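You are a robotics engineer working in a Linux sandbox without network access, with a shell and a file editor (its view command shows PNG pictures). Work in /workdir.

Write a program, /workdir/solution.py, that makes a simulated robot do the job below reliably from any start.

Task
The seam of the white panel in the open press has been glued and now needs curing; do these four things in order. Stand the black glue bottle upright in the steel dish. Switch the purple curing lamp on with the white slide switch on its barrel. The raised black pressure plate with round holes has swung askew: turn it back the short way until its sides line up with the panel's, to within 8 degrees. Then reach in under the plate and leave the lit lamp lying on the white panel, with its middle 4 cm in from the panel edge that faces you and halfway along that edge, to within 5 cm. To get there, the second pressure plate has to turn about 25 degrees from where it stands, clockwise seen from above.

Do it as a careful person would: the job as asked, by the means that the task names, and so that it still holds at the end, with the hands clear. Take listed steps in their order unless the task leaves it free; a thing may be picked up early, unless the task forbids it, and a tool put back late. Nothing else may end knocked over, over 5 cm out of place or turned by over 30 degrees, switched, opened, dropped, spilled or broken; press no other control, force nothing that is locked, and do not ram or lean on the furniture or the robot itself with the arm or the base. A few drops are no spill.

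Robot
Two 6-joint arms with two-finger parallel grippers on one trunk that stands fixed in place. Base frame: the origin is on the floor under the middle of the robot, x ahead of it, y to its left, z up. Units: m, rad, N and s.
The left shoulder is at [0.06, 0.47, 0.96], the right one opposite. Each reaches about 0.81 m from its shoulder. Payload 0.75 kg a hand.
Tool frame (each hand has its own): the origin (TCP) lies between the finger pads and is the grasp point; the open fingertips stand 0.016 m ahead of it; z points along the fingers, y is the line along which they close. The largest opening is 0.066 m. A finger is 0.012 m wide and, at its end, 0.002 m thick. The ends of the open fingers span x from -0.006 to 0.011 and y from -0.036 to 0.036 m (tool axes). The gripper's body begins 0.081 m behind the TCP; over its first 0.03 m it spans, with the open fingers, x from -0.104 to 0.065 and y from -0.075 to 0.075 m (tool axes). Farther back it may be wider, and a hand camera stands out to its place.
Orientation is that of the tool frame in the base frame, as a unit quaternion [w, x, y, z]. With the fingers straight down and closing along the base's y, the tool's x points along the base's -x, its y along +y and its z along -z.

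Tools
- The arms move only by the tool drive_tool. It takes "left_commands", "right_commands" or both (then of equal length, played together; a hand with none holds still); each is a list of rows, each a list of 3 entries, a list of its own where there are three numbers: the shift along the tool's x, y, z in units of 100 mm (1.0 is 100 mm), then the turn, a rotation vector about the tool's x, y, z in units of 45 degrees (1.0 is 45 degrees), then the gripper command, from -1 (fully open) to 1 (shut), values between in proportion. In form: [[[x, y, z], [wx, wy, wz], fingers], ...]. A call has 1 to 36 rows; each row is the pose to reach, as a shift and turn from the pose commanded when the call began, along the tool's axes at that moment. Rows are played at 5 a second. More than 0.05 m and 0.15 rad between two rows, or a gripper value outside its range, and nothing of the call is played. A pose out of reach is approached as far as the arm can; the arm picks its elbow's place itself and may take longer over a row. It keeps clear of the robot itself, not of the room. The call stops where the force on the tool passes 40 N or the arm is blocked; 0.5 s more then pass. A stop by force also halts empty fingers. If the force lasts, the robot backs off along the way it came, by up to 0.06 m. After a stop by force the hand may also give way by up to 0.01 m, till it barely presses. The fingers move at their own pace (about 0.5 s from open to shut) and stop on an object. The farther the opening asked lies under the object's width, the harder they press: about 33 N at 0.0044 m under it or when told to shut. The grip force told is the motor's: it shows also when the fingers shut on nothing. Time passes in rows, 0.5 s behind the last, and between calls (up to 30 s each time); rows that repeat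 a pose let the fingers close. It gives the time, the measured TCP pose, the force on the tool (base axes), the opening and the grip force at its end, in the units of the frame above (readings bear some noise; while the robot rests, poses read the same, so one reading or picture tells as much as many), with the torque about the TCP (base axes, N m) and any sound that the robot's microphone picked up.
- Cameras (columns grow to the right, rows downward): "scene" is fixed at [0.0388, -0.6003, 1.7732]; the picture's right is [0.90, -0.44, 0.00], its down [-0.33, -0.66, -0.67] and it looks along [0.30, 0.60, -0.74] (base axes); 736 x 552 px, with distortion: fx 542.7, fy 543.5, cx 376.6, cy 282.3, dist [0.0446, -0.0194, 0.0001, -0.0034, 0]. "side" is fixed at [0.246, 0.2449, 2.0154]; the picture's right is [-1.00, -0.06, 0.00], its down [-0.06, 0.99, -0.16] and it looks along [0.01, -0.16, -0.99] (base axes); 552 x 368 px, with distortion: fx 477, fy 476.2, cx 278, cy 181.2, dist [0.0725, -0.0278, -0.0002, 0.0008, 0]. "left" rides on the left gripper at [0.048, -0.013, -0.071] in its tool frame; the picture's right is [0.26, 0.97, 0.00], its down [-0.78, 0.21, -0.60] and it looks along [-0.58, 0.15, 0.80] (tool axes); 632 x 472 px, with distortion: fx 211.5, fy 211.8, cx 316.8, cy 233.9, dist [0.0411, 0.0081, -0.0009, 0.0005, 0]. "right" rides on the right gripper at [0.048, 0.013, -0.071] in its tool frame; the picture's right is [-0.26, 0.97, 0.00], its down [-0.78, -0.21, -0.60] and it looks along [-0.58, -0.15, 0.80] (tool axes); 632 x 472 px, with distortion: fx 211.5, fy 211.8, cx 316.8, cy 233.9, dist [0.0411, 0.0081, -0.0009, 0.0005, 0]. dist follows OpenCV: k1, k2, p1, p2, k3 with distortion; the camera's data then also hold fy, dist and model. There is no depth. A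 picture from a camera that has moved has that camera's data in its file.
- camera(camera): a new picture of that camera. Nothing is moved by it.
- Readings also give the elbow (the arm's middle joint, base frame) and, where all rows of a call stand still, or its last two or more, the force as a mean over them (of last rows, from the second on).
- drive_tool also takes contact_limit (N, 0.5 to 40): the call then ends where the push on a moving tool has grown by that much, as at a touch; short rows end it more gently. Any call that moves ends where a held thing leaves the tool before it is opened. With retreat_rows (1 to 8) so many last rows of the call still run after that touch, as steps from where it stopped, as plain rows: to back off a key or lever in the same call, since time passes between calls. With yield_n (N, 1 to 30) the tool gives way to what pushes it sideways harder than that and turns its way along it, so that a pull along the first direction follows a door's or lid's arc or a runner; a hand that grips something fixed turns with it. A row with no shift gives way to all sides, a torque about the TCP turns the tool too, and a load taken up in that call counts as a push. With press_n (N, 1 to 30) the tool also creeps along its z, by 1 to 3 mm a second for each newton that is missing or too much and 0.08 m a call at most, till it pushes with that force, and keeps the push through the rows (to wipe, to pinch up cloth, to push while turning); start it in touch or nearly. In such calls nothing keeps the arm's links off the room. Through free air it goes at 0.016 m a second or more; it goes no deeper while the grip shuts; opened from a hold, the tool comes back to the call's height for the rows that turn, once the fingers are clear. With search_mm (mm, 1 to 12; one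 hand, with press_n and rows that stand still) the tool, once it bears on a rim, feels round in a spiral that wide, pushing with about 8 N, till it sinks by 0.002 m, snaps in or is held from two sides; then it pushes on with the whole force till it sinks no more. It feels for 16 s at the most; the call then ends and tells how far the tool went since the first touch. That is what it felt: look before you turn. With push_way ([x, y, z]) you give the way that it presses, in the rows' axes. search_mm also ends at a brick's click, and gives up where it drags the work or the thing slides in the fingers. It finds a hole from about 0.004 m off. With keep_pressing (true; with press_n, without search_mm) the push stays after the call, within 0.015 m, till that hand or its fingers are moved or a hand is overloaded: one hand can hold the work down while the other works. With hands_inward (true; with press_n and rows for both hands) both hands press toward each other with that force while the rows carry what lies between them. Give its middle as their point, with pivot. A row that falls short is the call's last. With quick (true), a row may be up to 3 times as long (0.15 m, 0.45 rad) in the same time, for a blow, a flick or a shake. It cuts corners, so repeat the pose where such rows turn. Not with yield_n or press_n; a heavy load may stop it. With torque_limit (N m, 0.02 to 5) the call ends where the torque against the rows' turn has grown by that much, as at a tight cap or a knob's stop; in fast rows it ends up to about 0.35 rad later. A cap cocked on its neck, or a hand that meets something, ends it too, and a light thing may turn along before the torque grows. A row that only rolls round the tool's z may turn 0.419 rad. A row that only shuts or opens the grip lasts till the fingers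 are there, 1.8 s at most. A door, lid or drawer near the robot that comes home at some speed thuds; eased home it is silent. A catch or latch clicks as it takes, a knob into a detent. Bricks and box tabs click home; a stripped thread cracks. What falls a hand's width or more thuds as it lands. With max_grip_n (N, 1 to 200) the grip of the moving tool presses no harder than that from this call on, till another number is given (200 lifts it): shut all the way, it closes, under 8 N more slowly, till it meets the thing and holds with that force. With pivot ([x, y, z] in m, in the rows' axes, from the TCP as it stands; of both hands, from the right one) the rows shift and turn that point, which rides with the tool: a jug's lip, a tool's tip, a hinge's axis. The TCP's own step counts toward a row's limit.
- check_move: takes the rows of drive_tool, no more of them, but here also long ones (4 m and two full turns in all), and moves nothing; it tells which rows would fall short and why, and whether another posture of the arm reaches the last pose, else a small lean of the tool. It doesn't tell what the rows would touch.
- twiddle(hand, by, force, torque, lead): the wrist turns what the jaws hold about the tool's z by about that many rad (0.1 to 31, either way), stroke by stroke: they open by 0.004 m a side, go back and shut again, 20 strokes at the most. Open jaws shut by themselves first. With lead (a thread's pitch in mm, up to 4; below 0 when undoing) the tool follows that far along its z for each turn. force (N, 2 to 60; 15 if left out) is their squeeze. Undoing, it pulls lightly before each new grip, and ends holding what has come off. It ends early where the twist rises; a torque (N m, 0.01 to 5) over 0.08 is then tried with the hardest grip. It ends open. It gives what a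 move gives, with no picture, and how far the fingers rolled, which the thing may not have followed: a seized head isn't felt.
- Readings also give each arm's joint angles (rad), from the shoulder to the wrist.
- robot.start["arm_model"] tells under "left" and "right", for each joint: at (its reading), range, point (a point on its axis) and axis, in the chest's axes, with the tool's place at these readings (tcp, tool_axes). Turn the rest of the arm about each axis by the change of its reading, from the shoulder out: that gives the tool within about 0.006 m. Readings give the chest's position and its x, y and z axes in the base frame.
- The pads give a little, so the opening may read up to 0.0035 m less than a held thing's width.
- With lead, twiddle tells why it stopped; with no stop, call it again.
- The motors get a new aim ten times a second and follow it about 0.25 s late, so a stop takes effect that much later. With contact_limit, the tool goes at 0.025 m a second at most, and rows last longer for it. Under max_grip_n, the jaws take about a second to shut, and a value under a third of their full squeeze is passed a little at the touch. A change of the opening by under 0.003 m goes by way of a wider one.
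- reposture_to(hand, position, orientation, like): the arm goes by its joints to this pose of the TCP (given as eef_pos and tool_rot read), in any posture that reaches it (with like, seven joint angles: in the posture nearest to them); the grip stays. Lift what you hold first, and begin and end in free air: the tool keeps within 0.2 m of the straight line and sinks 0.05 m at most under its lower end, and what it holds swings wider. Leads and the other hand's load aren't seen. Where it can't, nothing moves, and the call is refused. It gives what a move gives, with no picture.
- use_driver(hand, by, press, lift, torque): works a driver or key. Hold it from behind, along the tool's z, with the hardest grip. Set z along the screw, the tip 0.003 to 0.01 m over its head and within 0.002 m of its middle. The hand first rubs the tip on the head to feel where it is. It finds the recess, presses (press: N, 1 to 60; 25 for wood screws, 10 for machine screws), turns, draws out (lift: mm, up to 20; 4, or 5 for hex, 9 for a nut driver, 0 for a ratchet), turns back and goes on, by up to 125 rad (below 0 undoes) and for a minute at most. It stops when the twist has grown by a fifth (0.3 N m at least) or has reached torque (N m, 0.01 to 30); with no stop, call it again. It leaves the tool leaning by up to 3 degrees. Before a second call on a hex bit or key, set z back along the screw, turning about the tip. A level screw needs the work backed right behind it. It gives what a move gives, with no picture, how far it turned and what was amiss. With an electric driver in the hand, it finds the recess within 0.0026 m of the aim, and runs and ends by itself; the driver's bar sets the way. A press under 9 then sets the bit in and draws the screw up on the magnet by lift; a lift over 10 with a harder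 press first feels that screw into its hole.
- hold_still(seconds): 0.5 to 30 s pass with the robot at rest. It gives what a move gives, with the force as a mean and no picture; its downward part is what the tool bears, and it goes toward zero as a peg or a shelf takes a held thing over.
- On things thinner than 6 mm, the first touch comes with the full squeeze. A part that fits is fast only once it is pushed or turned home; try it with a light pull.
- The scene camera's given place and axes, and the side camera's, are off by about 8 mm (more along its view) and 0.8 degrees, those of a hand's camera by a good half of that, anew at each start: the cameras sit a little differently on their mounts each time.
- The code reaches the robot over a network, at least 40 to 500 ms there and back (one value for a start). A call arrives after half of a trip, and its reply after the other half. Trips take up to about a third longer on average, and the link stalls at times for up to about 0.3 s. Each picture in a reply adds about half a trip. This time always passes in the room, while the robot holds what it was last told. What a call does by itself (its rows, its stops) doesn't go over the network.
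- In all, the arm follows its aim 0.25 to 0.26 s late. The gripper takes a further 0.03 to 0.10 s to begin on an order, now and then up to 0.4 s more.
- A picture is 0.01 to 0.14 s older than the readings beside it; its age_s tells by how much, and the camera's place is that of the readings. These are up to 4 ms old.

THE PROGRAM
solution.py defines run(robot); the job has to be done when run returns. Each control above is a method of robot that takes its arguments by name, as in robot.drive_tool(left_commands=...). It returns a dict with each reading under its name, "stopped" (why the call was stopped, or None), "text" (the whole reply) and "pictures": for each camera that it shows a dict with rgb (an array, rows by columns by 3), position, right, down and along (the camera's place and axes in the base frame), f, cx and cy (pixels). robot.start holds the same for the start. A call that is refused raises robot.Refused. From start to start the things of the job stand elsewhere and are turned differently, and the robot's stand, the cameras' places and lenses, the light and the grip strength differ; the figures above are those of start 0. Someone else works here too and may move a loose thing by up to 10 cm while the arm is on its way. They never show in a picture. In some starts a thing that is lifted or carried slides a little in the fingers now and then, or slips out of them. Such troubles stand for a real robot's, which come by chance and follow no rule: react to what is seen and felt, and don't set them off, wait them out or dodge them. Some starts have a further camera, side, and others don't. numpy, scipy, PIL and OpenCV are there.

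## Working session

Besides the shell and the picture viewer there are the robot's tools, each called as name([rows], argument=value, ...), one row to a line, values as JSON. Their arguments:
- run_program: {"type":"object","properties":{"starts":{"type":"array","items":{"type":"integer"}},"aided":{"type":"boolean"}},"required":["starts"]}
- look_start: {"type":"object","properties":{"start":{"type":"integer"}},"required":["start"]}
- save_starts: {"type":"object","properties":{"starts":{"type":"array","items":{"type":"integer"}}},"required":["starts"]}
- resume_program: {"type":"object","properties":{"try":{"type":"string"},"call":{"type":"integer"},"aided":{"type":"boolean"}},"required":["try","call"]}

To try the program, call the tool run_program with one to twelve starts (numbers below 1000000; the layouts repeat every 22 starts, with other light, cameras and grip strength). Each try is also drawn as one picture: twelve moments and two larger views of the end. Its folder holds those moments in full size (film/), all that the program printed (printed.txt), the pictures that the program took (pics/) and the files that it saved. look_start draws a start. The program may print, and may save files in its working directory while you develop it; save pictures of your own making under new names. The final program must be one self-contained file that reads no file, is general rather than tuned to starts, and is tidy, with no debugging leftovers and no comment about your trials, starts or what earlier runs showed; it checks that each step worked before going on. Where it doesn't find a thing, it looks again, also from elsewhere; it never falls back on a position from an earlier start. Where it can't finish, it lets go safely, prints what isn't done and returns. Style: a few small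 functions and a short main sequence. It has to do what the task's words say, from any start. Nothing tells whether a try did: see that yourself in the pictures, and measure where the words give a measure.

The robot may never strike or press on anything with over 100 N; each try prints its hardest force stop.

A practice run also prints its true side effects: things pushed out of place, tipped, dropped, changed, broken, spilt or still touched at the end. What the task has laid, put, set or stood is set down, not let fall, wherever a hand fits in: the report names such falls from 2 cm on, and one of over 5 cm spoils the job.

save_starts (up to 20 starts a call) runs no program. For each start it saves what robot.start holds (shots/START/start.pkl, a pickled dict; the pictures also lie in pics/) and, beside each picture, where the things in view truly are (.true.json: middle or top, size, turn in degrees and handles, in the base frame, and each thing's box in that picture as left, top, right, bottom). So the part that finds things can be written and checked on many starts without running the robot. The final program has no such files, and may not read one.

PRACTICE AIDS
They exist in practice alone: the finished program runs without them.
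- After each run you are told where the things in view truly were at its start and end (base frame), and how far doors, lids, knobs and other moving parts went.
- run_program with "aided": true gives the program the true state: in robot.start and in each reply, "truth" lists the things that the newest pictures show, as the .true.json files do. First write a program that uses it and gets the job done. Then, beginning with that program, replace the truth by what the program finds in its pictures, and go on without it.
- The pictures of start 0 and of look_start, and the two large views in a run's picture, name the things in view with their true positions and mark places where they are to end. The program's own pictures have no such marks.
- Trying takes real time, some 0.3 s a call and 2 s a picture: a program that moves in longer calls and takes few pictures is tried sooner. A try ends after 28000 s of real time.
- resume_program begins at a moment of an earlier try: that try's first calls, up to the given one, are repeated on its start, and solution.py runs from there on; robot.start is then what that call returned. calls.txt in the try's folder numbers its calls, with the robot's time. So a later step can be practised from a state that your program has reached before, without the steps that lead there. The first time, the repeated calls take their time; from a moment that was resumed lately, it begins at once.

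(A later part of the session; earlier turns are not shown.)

View /workdir/m0.png

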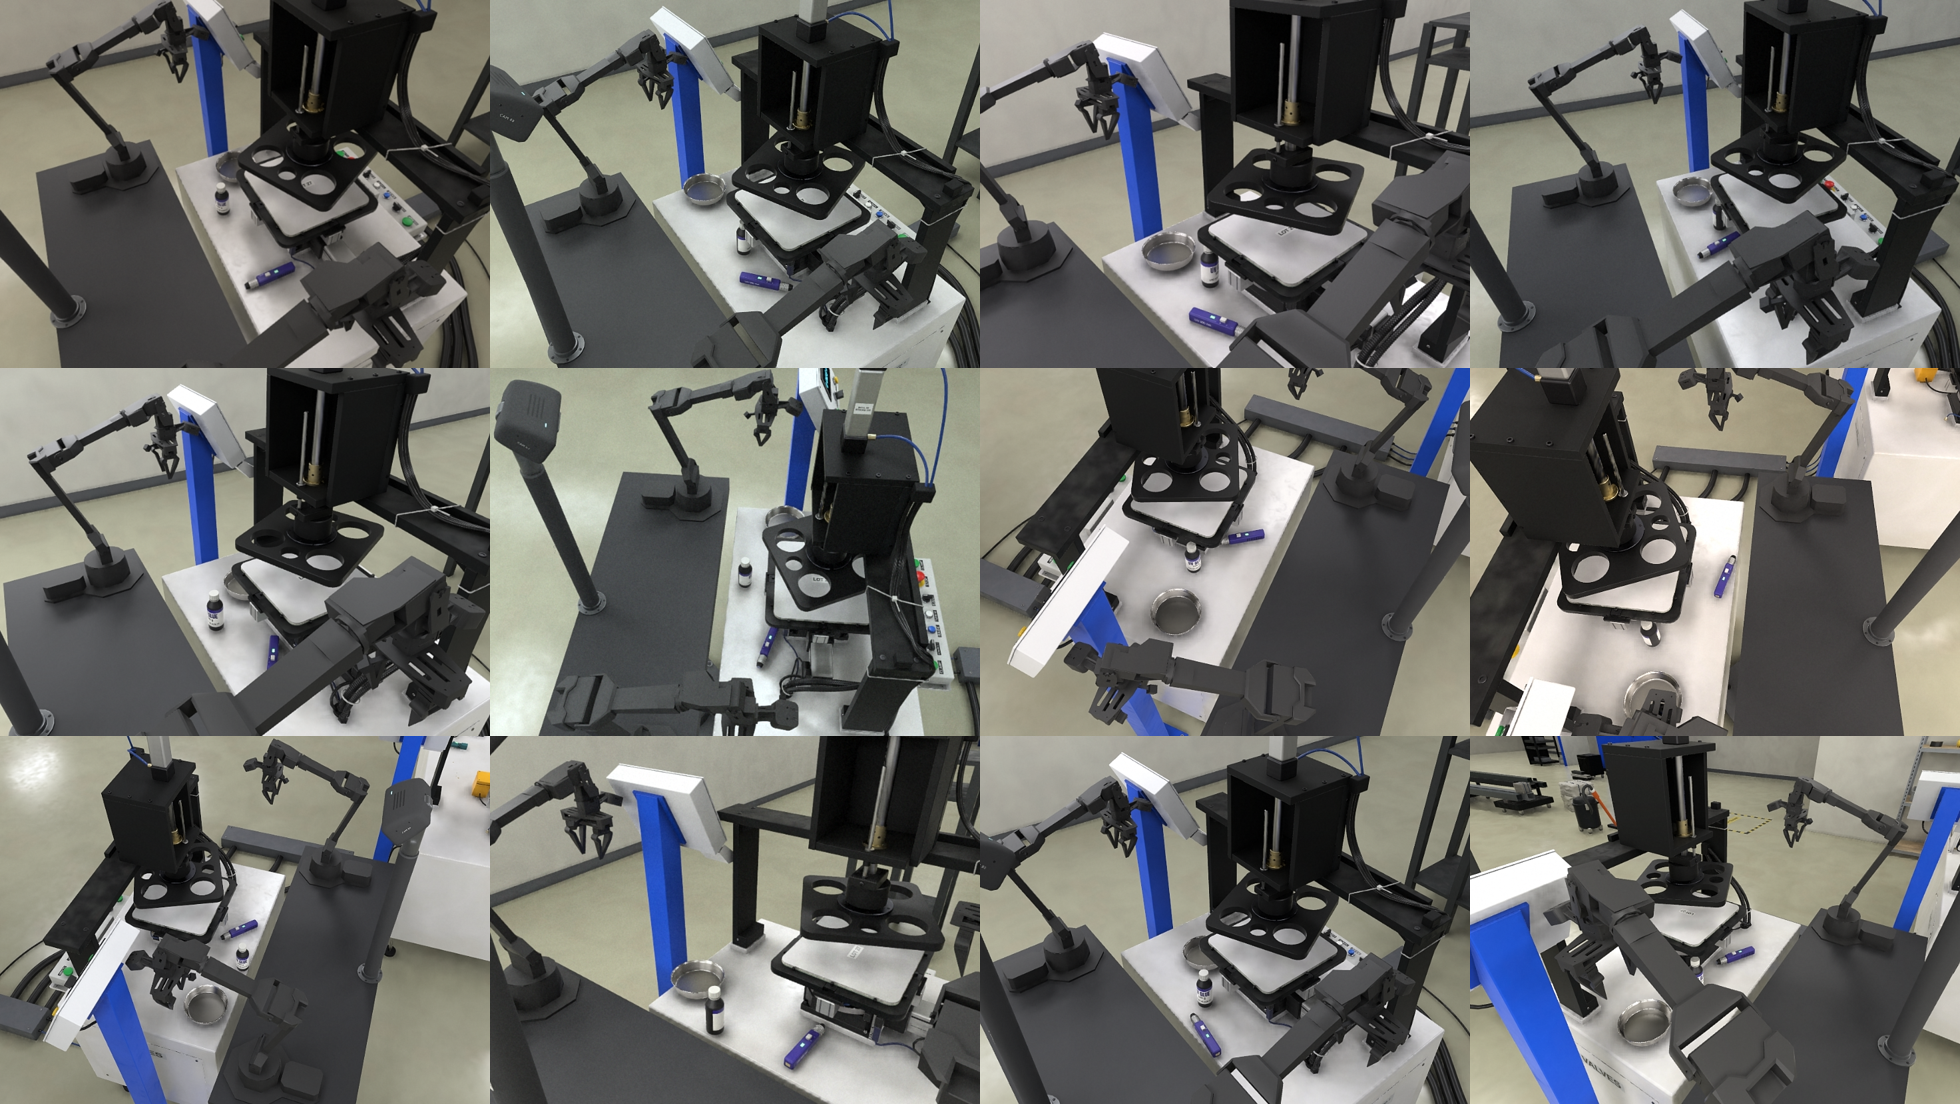

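View /workdir/m1.png

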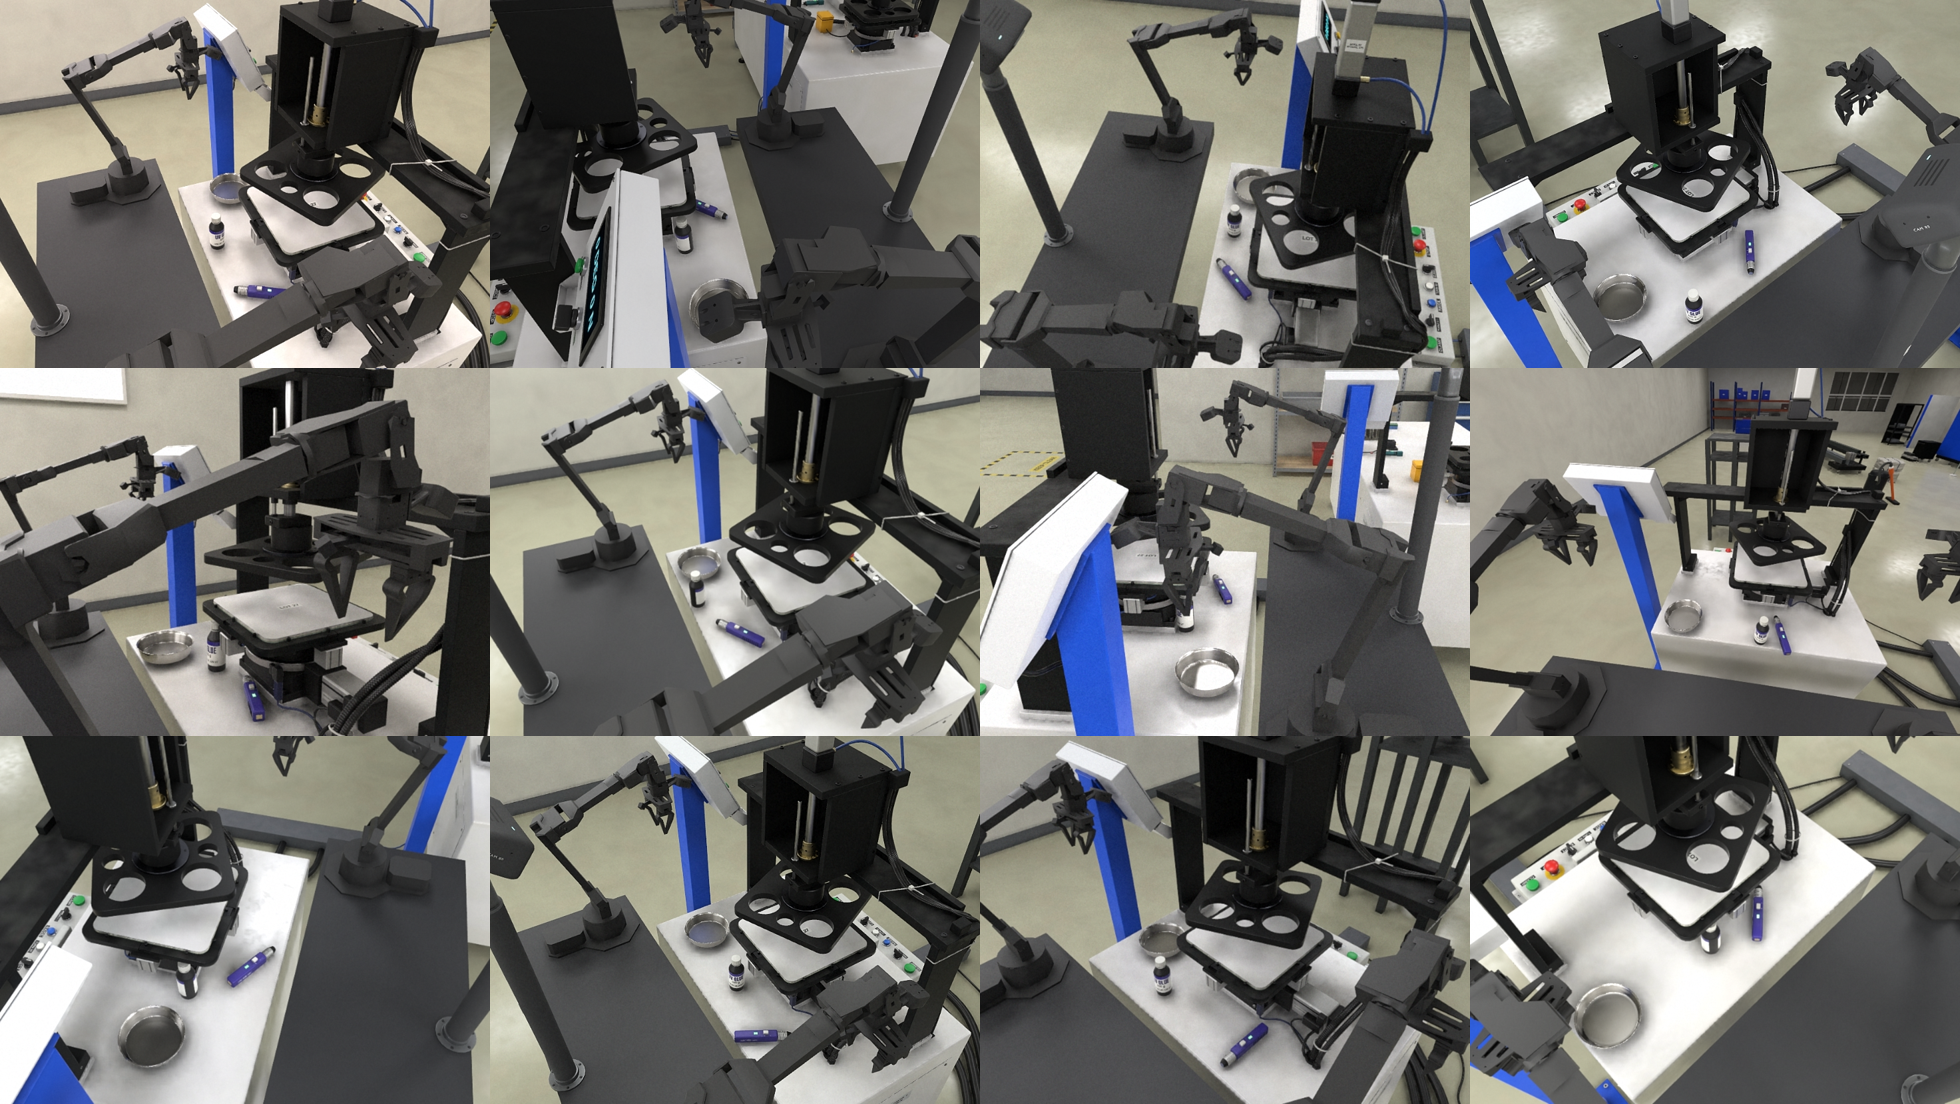

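```bash
cd /workdir; python3 - <<'E'
from PIL import Image
import pickle
W=Image.new('RGB',(4*490,6*327))
for i in range(24):
    W.paste(Image.open(f'/workdir/shots/{i}/pics/000_side.png').resize((490,327)),(i%4*490,i//4*327))
W.save(f'/workdir/m0.png')
for s in range(40):
    d=pickle.load(open(f'shots/{s}/start.pkl','rb'))
    print(s,[(c,p['rgb'].shape[:2],p['f'],p['position'].round(2).tolist()) for c,p in d['pictures'].items() if c!='right'],d['left_eef_pos'])
E
```

```text
0 [('scene', (552, 736), 542.7, [0.04, -0.6, 1.77]), ('left', (472, 632), 211.5, [0.25, 0.46, 1.23]), ('side', (368, 552), 477.0, [0.25, 0.24, 2.02])] [0.3003, 0.4702, 1.1579]
1 [('scene', (552, 736), 742.8, [-0.21, -0.84, 1.95]), ('left', (472, 632), 211.5, [0.25, 0.46, 1.23]), ('side', (368, 552), 483.7, [0.24, 0.03, 2.07])] [0.3002, 0.4704, 1.1581]
2 [('scene', (552, 736), 658.3, [-0.16, -0.63, 1.57]), ('left', (472, 632), 211.5, [0.25, 0.4, 1.23]), ('side', (368, 552), 492.5, [0.01, 0.02, 2.33])] [0.293, 0.4109, 1.1589]
3 [('scene', (552, 736), 560.6, [0.08, -0.72, 1.69]), ('left', (472, 632), 211.5, [0.25, 0.46, 1.23]), ('side', (368, 552), 492.5, [0.22, 0.07, 2.06])] [0.3003, 0.4703, 1.1583]
4 [('scene', (552, 736), 592.5, [-0.03, -0.66, 1.62]), ('left', (472, 632), 211.5, [0.25, 0.46, 1.23]), ('side', (368, 552), 492.5, [0.11, 0.11, 1.99])] [0.3002, 0.47, 1.1578]
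5 [('scene', (552, 736), 742.8, [0.32, -0.79, 2.18]), ('left', (472, 632), 211.5, [0.25, 0.46, 1.23]), ('side', (368, 552), 487.6, [0.0, -0.2, 2.02])] [0.3007, 0.4701, 1.1583]
6 [('scene', (552, 736), 742.8, [-0.02, 0.75, 2.15]), ('left', (472, 632), 211.5, [0.24, 0.54, 1.23]), ('side', (368, 552), 492.5, [-0.0, 0.16, 1.99])] [0.2857, 0.5516, 1.1581]
7 [('scene', (552, 736), 575.5, [0.17, 0.48, 1.86]), ('left', (472, 632), 211.5, [0.25, 0.4, 1.23]), ('side', (368, 552), 461.7, [0.24, -0.16, 2.02])] [0.2928, 0.4108, 1.1583]
8 [('scene', (552, 736), 742.8, [-0.11, 1.09, 2.3]), ('left', (472, 632), 211.5, [0.25, 0.46, 1.23]), ('side', (368, 552), 492.5, [0.29, 0.07, 2.03])] [0.3007, 0.4698, 1.1581]
9 [('scene', (552, 736), 613.1, [-0.36, -0.44, 1.56]), ('left', (472, 632), 211.5, [0.25, 0.46, 1.23]), ('side', (368, 552), 435.0, [0.18, 0.12, 2.02])] [0.3006, 0.4704, 1.1576]
10 [('scene', (552, 736), 742.8, [-0.24, -0.79, 1.92]), ('left', (472, 632), 211.5, [0.25, 0.46, 1.23]), ('side', (368, 552), 492.5, [0.42, 0.3, 1.97])] [0.3005, 0.4698, 1.158]
11 [('scene', (552, 736), 468.1, [-0.09, 0.66, 1.56]), ('left', (472, 632), 211.5, [0.25, 0.4, 1.23]), ('side', (368, 552), 439.5, [0.02, 0.06, 1.99])] [0.2929, 0.4113, 1.1585]
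12 [('scene', (552, 736), 581.2, [0.03, -0.69, 1.7]), ('left', (472, 632), 211.5, [0.25, 0.46, 1.23]), ('side', (368, 552), 492.5, [0.29, 0.13, 2.06])] [0.3007, 0.4705, 1.158]
13 [('scene', (552, 736), 585.1, [0.41, 0.7, 1.71]), ('left', (472, 632), 211.5, [0.25, 0.46, 1.23]), ('side', (368, 552), 492.5, [0.35, 0.04, 2.03])] [0.3004, 0.4701, 1.1579]
14 [('scene', (552, 736), 742.8, [0.44, -0.83, 2.09]), ('left', (472, 632), 211.5, [0.25, 0.46, 1.23]), ('side', (368, 552), 492.5, [0.13, 0.13, 2.0])] [0.3005, 0.4697, 1.1578]
15 [('scene', (552, 736), 742.8, [-0.34, 0.56, 2.05]), ('left', (472, 632), 211.5, [0.25, 0.46, 1.23]), ('side', (368, 552), 460.4, [0.29, 0.18, 2.02])] [0.3005, 0.4699, 1.1583]
16 [('scene', (552, 736), 652.3, [-0.02, -0.81, 1.33]), ('left', (472, 632), 211.5, [0.25, 0.46, 1.23]), ('side', (368, 552), 492.5, [-0.29, -1.41, 1.74])] [0.3005, 0.4695, 1.1583]
17 [('scene', (552, 736), 565.9, [0.02, -0.67, 1.67]), ('left', (472, 632), 211.5, [0.25, 0.46, 1.23]), ('side', (368, 552), 492.5, [0.25, 0.14, 2.02])] [0.3003, 0.47, 1.1579]
18 [('scene', (552, 736), 742.8, [0.16, 1.16, 1.59]), ('left', (472, 632), 211.5, [0.25, 0.46, 1.23]), ('side', (368, 552), 403.8, [0.0, 0.13, 1.96])] [0.3007, 0.47, 1.1575]
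19 [('scene', (552, 736), 308.7, [-0.11, 0.01, 1.51]), ('left', (472, 632), 211.5, [0.25, 0.46, 1.23]), ('side', (368, 552), 492.5, [0.44, 0.23, 2.01])] [0.3001, 0.4704, 1.1579]
20 [('scene', (552, 736), 722.4, [0.11, 0.61, 1.84]), ('left', (472, 632), 211.5, [0.24, 0.54, 1.23]), ('side', (368, 552), 492.5, [0.2, 0.01, 2.06])] [0.2863, 0.5517, 1.1583]
21 [('scene', (552, 736), 742.8, [-0.16, -0.81, 1.97]), ('left', (472, 632), 211.5, [0.25, 0.46, 1.23]), ('side', (368, 552), 453.4, [0.24, 0.33, 1.98])] [0.3005, 0.4703, 1.158]
22 [('scene', (552, 736), 614.1, [-0.14, -0.54, 1.71]), ('left', (472, 632), 211.5, [0.25, 0.46, 1.23]), ('side', (368, 552), 477.6, [0.42, 0.21, 2.03])] [0.3005, 0.4701, 1.1579]
23 [('scene', (552, 736), 730.6, [-0.03, 0.41, 1.89]), ('left', (472, 632), 211.5, [0.25, 0.46, 1.23]), ('side', (368, 552), 492.5, [0.1, -0.16, 2.03])] [0.3001, 0.4704, 1.1582]
24 [('scene', (552, 736), 742.8, [-0.24, -0.85, 1.87]), ('left', (472, 632), 211.5, [0.25, 0.4, 1.23]), ('side', (368, 552), 492.5, [0.33, 0.4, 2.3])] [0.2929, 0.4108, 1.1589]
25 [('scene', (552, 736), 742.8, [-0.14, 0.64, 2.13]), ('left', (472, 632), 211.5, [0.25, 0.46, 1.23]), ('side', (368, 552), 492.5, [0.24, 0.06, 2.07])] [0.3003, 0.4702, 1.1582]
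26 [('scene', (552, 736), 742.8, [-0.2, -0.84, 1.89]), ('left', (472, 632), 211.5, [0.25, 0.46, 1.23]), ('side', (368, 552), 492.5, [0.15, 0.04, 2.01])] [0.3001, 0.47, 1.1579]
27 [('scene', (552, 736), 639.2, [-0.08, -0.68, 1.69]), ('left', (472, 632), 211.5, [0.25, 0.46, 1.23]), ('side', (368, 552), 435.0, [0.02, -0.07, 2.04])] [0.3009, 0.4701, 1.1581]
28 [('scene', (552, 736), 539.6, [-0.04, 0.72, 1.66]), ('left', (472, 632), 211.5, [0.24, 0.54, 1.23]), ('side', (368, 552), 492.5, [0.19, 0.04, 2.06])] [0.2858, 0.5516, 1.1578]
29 [('scene', (552, 736), 742.8, [-0.13, 0.56, 2.15]), ('left', (472, 632), 211.5, [0.25, 0.4, 1.23]), ('side', (368, 552), 492.5, [0.32, 0.08, 2.03])] [0.2928, 0.4106, 1.1583]
30 [('scene', (552, 736), 742.8, [-0.03, 0.65, 2.14]), ('left', (472, 632), 211.5, [0.25, 0.46, 1.23]), ('side', (368, 552), 492.5, [0.4, 0.0, 2.03])] [0.3006, 0.4699, 1.158]
31 [('scene', (552, 736), 665.6, [-0.24, -0.41, 1.73]), ('left', (472, 632), 211.5, [0.25, 0.46, 1.23]), ('side', (368, 552), 431.8, [0.09, 0.22, 1.98])] [0.3006, 0.4702, 1.1576]
32 [('scene', (552, 736), 549.0, [0.02, -0.64, 1.7]), ('left', (472, 632), 211.5, [0.25, 0.46, 1.23]), ('side', (368, 552), 492.5, [0.25, 0.09, 2.02])] [0.3003, 0.4697, 1.1579]
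33 [('scene', (552, 736), 674.1, [-0.21, 0.87, 1.84]), ('left', (472, 632), 211.5, [0.25, 0.4, 1.23]), ('side', (368, 552), 490.2, [0.17, 0.27, 1.98])] [0.2928, 0.4114, 1.1584]
34 [('scene', (552, 736), 614.5, [-0.05, -0.67, 1.67]), ('left', (472, 632), 211.5, [0.25, 0.46, 1.23]), ('side', (368, 552), 492.5, [0.42, 0.14, 2.05])] [0.3007, 0.4703, 1.1579]
35 [('scene', (552, 736), 742.8, [0.4, 1.16, 2.31]), ('left', (472, 632), 211.5, [0.25, 0.46, 1.23]), ('side', (368, 552), 458.8, [0.17, 0.1, 2.0])] [0.3002, 0.4701, 1.1579]
36 [('scene', (552, 736), 616.1, [-0.04, -0.68, 1.59]), ('left', (472, 632), 211.5, [0.25, 0.46, 1.23]), ('side', (368, 552), 492.5, [0.24, 0.13, 2.03])] [0.3006, 0.4698, 1.1577]
37 [('scene', (552, 736), 742.8, [-0.14, 0.7, 2.07]), ('left', (472, 632), 211.5, [0.25, 0.46, 1.23]), ('side', (368, 552), 492.5, [0.25, 0.12, 2.03])] [0.3003, 0.4699, 1.1581]
38 [('scene', (552, 736), 742.8, [-0.17, -1.11, 1.44]), ('left', (472, 632), 211.5, [0.25, 0.46, 1.23]), ('side', (368, 552), 492.5, [-0.38, 1.97, 1.67])] [0.3005, 0.4697, 1.158]
39 [('scene', (552, 736), 742.8, [0.56, -0.82, 2.06]), ('left', (472, 632), 211.5, [0.25, 0.46, 1.23]), ('side', (368, 552), 492.5, [0.32, 0.15, 2.02])] [0.3, 0.4699, 1.1579]
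```

View /workdir/m0.png

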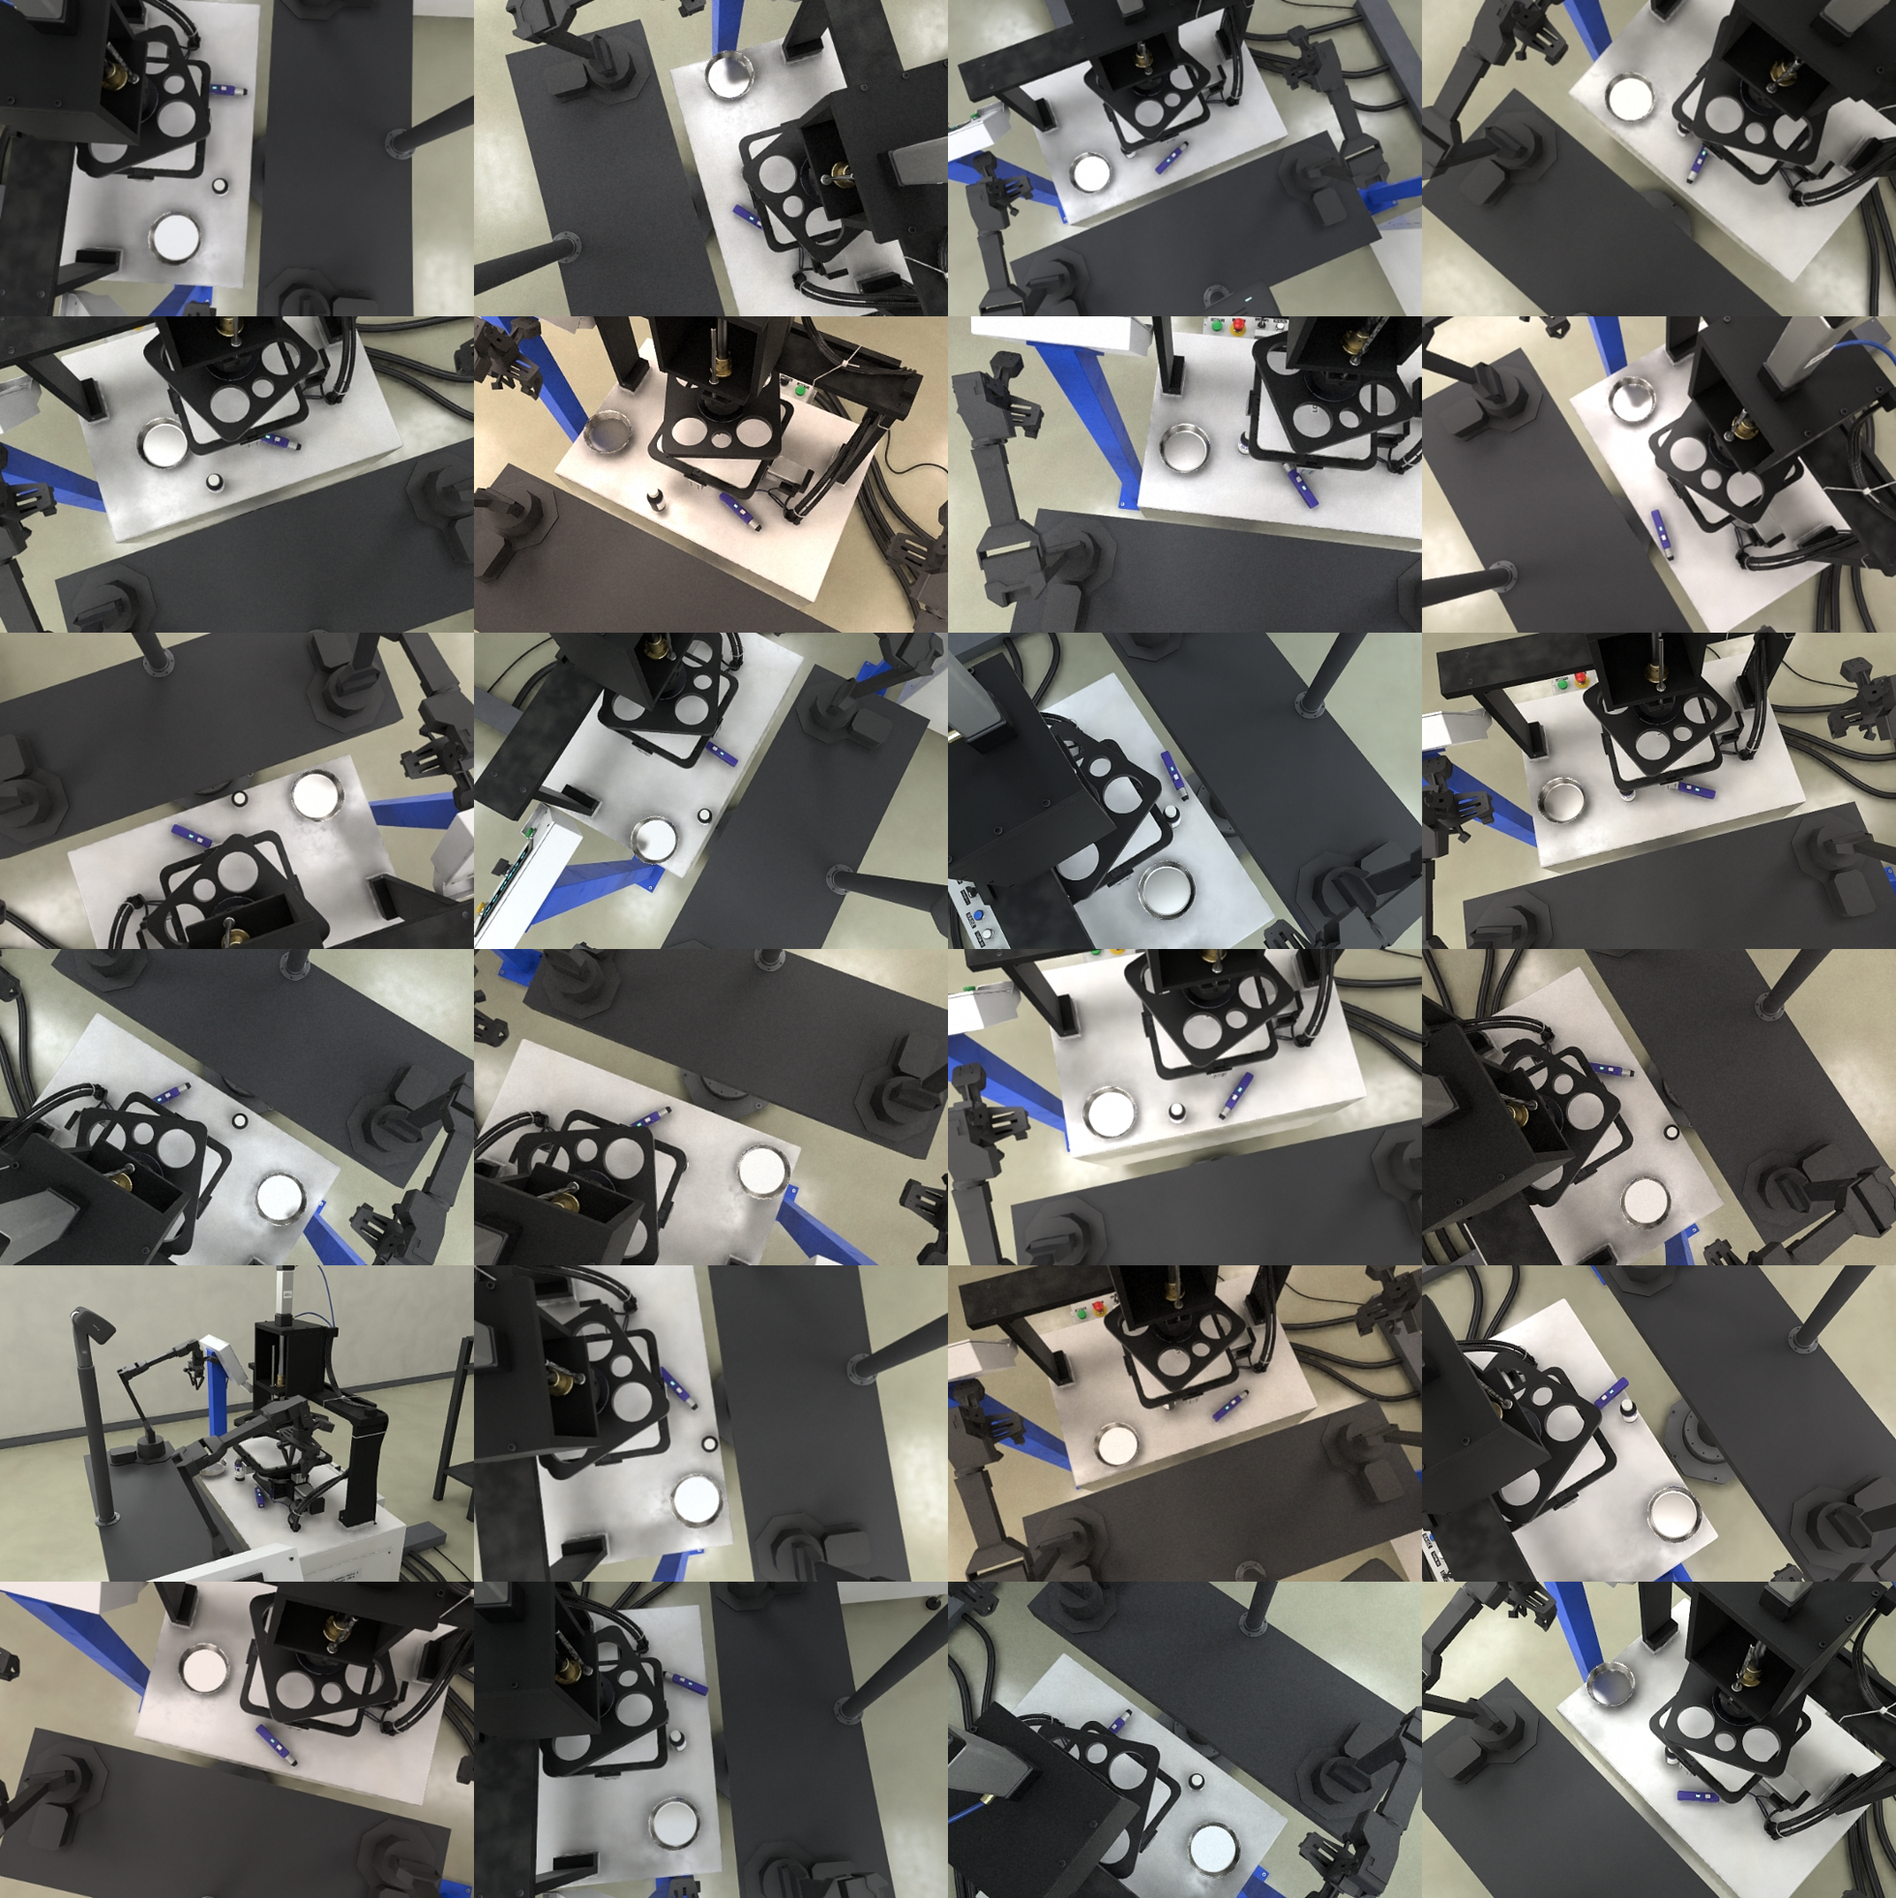

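```bash
cd /workdir; python3 - <<'E'
from PIL import Image
W=Image.new('RGB',(1800,1350))
for k,(s,box) in enumerate([(16,(180,90,736,552)),(38,(200,150,736,552)),(9,(250,150,736,515)),(18,(100,120,560,465))]):
    im=Image.open(f'shots/{s}/pics/000_scene.png').crop(box).point(lambda v:255*(v/255)**0.6).resize((900,675),Image.LANCZOS)
    W.paste(im,(k%2*900,k//2*675))
W.save('m0.png')
E
```

```text
(no output)
```

View /workdir/m0.png

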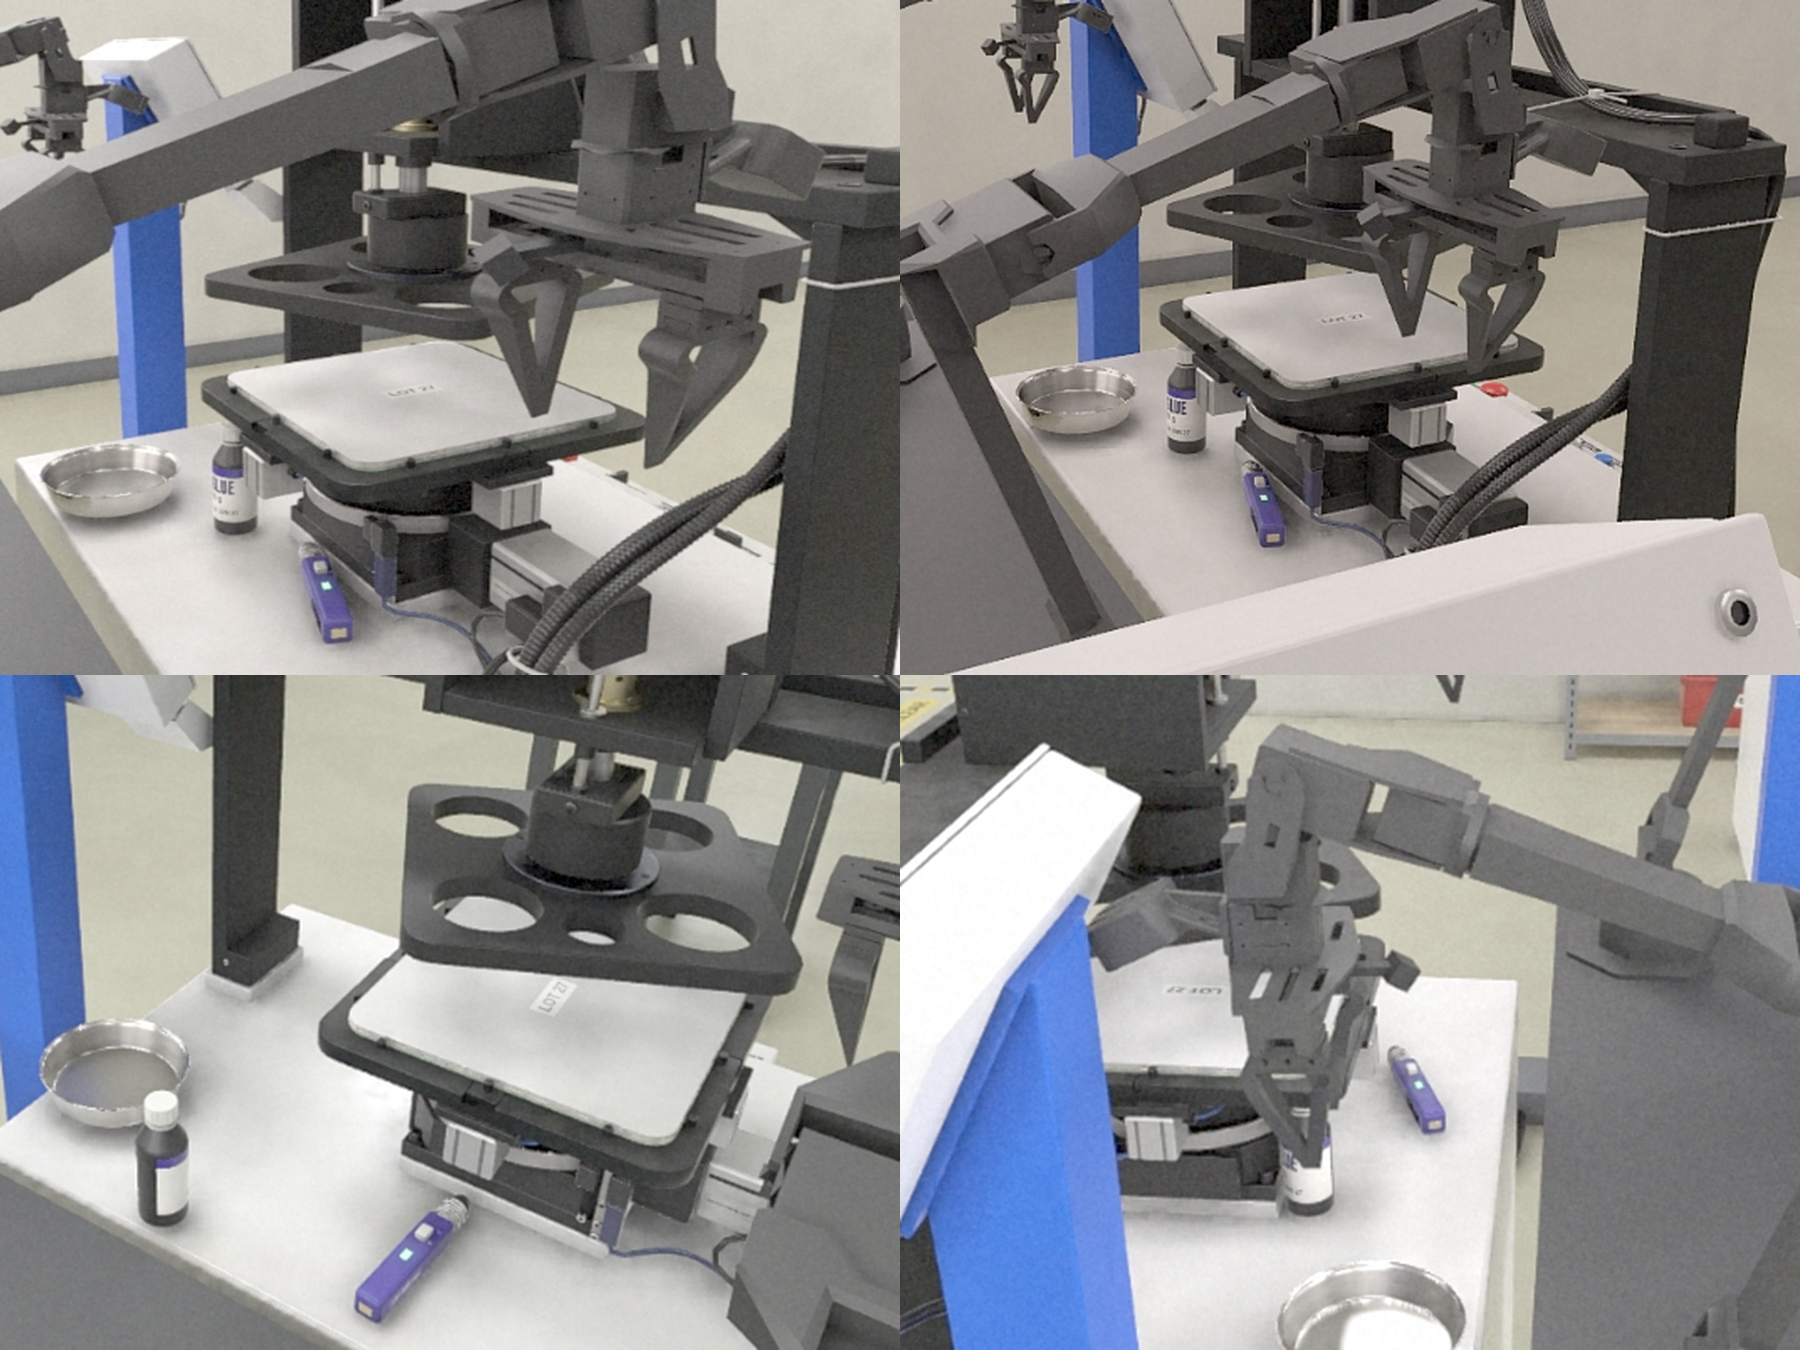

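```bash
mkdir -p /workdir/dev; cd /workdir/dev; cat > kin0.py <<'E'
import numpy as np, cv2, pickle
from scipy.spatial.transform import Rotation as Rot
def rot(ax,a):
    v=np.zeros(3); v['xyz'.index(ax)]=a
    return Rot.from_rotvec(v).as_matrix()
def pose(R,p):
    T=np.eye(4);T[:3,:3]=R;T[:3,3]=p;return T
TOOL0=np.array([[0,0,1.],[0,1,0],[-1,0,0]])
def aim(p,yaw,pitch,roll=0):
    return pose(rot('z',np.radians(yaw))@rot('y',np.radians(pitch))@rot('x',np.radians(roll))@TOOL0,p)
def read(r,h):
    w,x,y,z=r[h+'_tool_rot']
    return pose(Rot.from_quat([x,y,z,w]).as_matrix(),r[h+'_eef_pos'])
def rows(T0,T1,g):
    D=np.linalg.inv(T0)@T1
    v=Rot.from_matrix(D[:3,:3]).as_rotvec();p=D[:3,3]
    n=int(max(np.linalg.norm(p)/0.03,np.linalg.norm(v)/0.12))+1
    return [[(p*k/n*10).tolist(),(v*k/n/(np.pi/4)).tolist(),g] for k in range(1,n+1)]
E
cat kin0.py > ../solution.py; cat >> ../solution.py <<'E'
def run(robot):
    log=[]
    last=robot.start
    cmd={h:read(last,h) for h in('left','right')}
    def go(h,T,g=-1,show=False):
        rr=rows(cmd[h],T,g)
        if show: print('CHECK',robot.check_move(**{h+'_commands':rr}))
        r=robot.drive_tool(**{h+'_commands':rr})
        cmd[h]=T
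        M=read(r,h);D=np.linalg.inv(T)@M
        print(h,'err',(M[:3,3]-T[:3,3]).round(4),np.degrees(Rot.from_matrix(D[:3,:3]).as_rotvec()).round(1),r[h+'_contact_force'],r['stopped'],list(r['pictures']))
        if show: print(r['text'])
        c=robot.camera(camera=h)
        if show: print(c['text'],list(c))
        log.append((h,T,r,c))
    go('left',aim([0.2,0.35,1.12],-45,75),show=True)
    go('left',aim([0.22,0.25,1.08],-55,70))
    go('left',aim([0.22,0.2,0.98],-55,55))
    go('left',aim([0.34,0.27,0.95],-55,55))
    go('left',aim([0.36,0.30,1.0],-55,40))
    go('left',aim([0.22,0.06,0.98],-50,60))
    go('left',aim([0.2,0.35,1.12],-45,75),1)
    go('right',aim([0.2,-0.35,1.12],45,75))
    go('right',aim([0.22,-0.25,1.08],55,70))
    go('right',aim([0.26,-0.22,0.95],55,55))
    go('right',aim([0.22,-0.06,0.98],40,60))
    go('right',aim([0.3,-0.14,0.9],0,80))
    go('right',aim([0.3,-0.14,0.88],0,80),1)
    go('right',aim([0.2,-0.15,1.05],30,70),0)
    pickle.dump(log,open('log.pkl','wb'))
E
```

```text
(no output)
```

run_program(starts=[0], aided=true)

```text
start 0: the program ran to its end; ended at 30 s after 29 calls; force stops 0; side effects: none; picture: runs/003_start0/film.png
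truly, at the start (base frame, m): glue bottle middle [0.302, 0.158, 0.861], turned -55.0 degrees; kitting dish middle [0.42, 0.308, 0.821], turned 135.0 degrees; curing lamp switch middle [0.314, -0.14, 0.83], slid to 0.0 (shut 0.0, open 0.008); second pressure plate middle [0.504, -0.007, 1.109], turned to 25.0 degrees (shut 0.0, open 360.0); curing lamp middle [0.322, -0.14, 0.813], turned 178.0 degrees; finished cover panel middle [0.504, -0.007, 0.981], turned 0.0 degrees; second full-turn button middle [0.532, 0.469, 1.223], slid to -0.0 (shut 0.0, open 0.004); second speed switch middle [0.54, 0.554, 1.227], turned to 90.0 degrees (shut 0.0, open 90.0); lid middle [0.302, 0.158, 0.918], turned -55.0 degrees; second front lifting shoe middle [0.504, -0.147, 0.968], slid to -0.0 (shut 0.0, open 0.022); second back lifting shoe middle [0.504, 0.133, 0.968], slid to -0.0 (shut 0.0, open 0.022)
truly, at the end (base frame, m): glue bottle middle [0.302, 0.158, 0.861], turned -55.0 degrees; kitting dish middle [0.42, 0.308, 0.821], turned 135.0 degrees; curing lamp switch middle [0.314, -0.14, 0.83], slid to 0.0 (shut 0.0, open 0.008); second pressure plate middle [0.504, -0.007, 1.109], turned to 25.0 degrees (shut 0.0, open 360.0); curing lamp middle [0.322, -0.14, 0.813], turned 178.0 degrees; finished cover panel middle [0.504, -0.007, 0.981], turned 0.0 degrees; second left lifting shoe middle [0.364, -0.007, 0.968], slid to -0.0 (shut 0.0, open 0.022); lid middle [0.302, 0.158, 0.918], turned -55.0 degrees; second front lifting shoe middle [0.504, -0.147, 0.968], slid to -0.0 (shut 0.0, open 0.022); second turntable middle [0.504, -0.007, 0.944], turned to 0.0 degrees (shut 0.0, open 360.0); second full-turn button middle [0.532, 0.469, 1.223], slid to -0.0 (shut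 0.0, open 0.004); second press ram middle [0.502, -0.007, 1.217], slid to 0.11 (shut -0.008, open 0.11); second back lifting shoe middle [0.504, 0.133, 0.968], slid to -0.0 (shut 0.0, open 0.022); second speed switch middle [0.54, 0.554, 1.227], turned to 90.0 degrees (shut 0.0, open 90.0)
truly, parts that move: curing lamp switch slides from 0 (shut) to 8 (open) mm: 0 at the start, 0 to 0 on the way, 0 at the end; second pressure plate turns from 0 (shut) to 360 (open) degrees: 25 at the start, 25 to 25 on the way, 25 at the end; second full-turn button slides from 0 (shut) to 4 (open) mm: -0 at the start, -0 to -0 on the way, -0 at the end; second speed switch turns from 0 (shut) to 90 (open) degrees: 90 at the start, 90 to 90 on the way, 90 at the end; second front lifting shoe slides from 0 (shut) to 22 (open) mm: -0 at the start, -0 to -0 on the way, -0 at the end; second back lifting shoe slides from 0 (shut) to 22 (open) mm: -0 at the start, -0 to -0 on the way, -0 at the end; second left lifting shoe slides from 0 (shut) to 22 (open) mm: -0 at the start, -0 to -0 on the way, -0 at the end; second press ram slides from -8 (shut) to 110 (open) mm: 110 at the start, 110 to 110 on the way, 110 at the end
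moves': 'turns', 'axis': [-0.88, 0.0, -0.47], 'pivot': [0.525, 0.554, 1.219], 'now': 90.0, 'shut_open': [0.0, 90.0]}, {'name': 'lid', 'centre': [0.302, 0.158, 0.918], 'size': [0.028, 0.028, 0.016], 'yaw': -55.0, 'tilt': 0, 'foot_top_z': [0.91, 0.926]}, {'name': 'second front lifting shoe', 'centre': [0.504, -0.147, 0.968], 'moves': 'slides', 'axis': [0.0, 0.0, 1.0], 'now': -0.0, 'shut_open': [0.0, 0.022]}, {'name': 'second back lifting shoe', 'centre': [0.504, 0.133, 0.968], 'moves': 'slides', 'axis': [0.0, 0.0, 1.0], 'now': -0.0, 'shut_open': [0.0, 0.022]}], 'pictures': {}}
left err [-0.0002 -0.0027 -0.0001] [-0.3  0.6 -0.3] [6.5, -3.9, 9.3] None []
t: 2.2
left_eef_pos: [0.1998, 0.3473, 1.1199]
left_tool_rot: [0.117, 0.377, 0.918, -0.046]
left_contact_force: [6.5, -3.9, 9.3]
left_moment: [0.16, 0.31, -0.08]
left_opening: 0.0659
left_grip_force: 0.1
left_joint angles: [0.705, -0.71, 0.0, 1.986, 0.014, 1.614, -0.072]
left_elbow: [-0.055, 0.568, 1.226]
right_eef_pos: [0.3006, -0.4701, 1.1583]
right_tool_rot: [-0.004, 0.0, 1.0, 0.004]
right_contact_force: [0.1, 0.6, 0.3]
right_moment: [-0.12, -0.06, -0.09]
right_opening: 0.0659
right_grip_force: 0.0
right_joint angles: [-0.005, -0.335, 0.0, 1.583, 0.007, 1.901, -0.005]
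right_elbow: [0.017, -0.4702, 1.2628]
left joints allow a turn about the tool's z of: [2.967, -3.142]
chest position: [0.0001, 0.0, 0.96]
chest axes: [[1.0, 0.0, 0.0], [0.0, 1.0, 0.0], [0.0, 0.0, 1.0]]
taken ['stopped', 'text', 'taken', 'truth', 'pictures']
left err [-0.0018  0.001   0.0024] [-0.6 -0.1 -0.2] [-2.4, 2.4, 2.7] None []
left err [0.0011 0.     0.0041] [-0.4 -0.2 -0. ] [0.7, 0.4, 7.9] None []
left err [-0.0026 -0.0013 -0.0007] [-0.2  0.2  0.7] [-10.6, 2.7, -1.9] None []
left err [ 0.0031 -0.0009 -0.0026] [0.1 1.  0.4] [13.6, -5.6, -0.4] None []
left err [-0.0012  0.0044 -0.003 ] [-0.6  0.2  0.5] [-2.3, 12.0, -2.8] None []
left err [ 0.001  -0.0039 -0.004 ] [-0.5  0.8  0.2] [1.4, -2.1, -8.4] None []
right err [ 0.0013 -0.0013 -0.0017] [0.3 0.7 0.3] [4.9, 4.0, 9.0] None []
right err [-0.0007 -0.0019 -0.0004] [0.7 0.5 0. ] [-1.0, -3.3, 0.6] None []
right err [ 0.0014 -0.0018  0.0032] [ 0.5 -0.1 -0.5] [-0.9, 1.1, 6.1] None []
right err [ 0.0018 -0.0049 -0.004 ] [ 0.4  0.4 -0.5] [-1.6, -11.7, -2.2] None []
right err [-0.0002 -0.0025 -0.0028] [ 0.5 -0.7 -0.6] [-5.8, -9.8, -0.4] None []
right err [ 0.0003 -0.0013  0.001 ] [ 0.7 -0.3 -0.1] [0.4, 0.6, 5.5] None []
right err [-0.0013 -0.0005 -0.0126] [ 1.8  1.3 -0.2] [1.5, 1.1, -7.6] None []
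```

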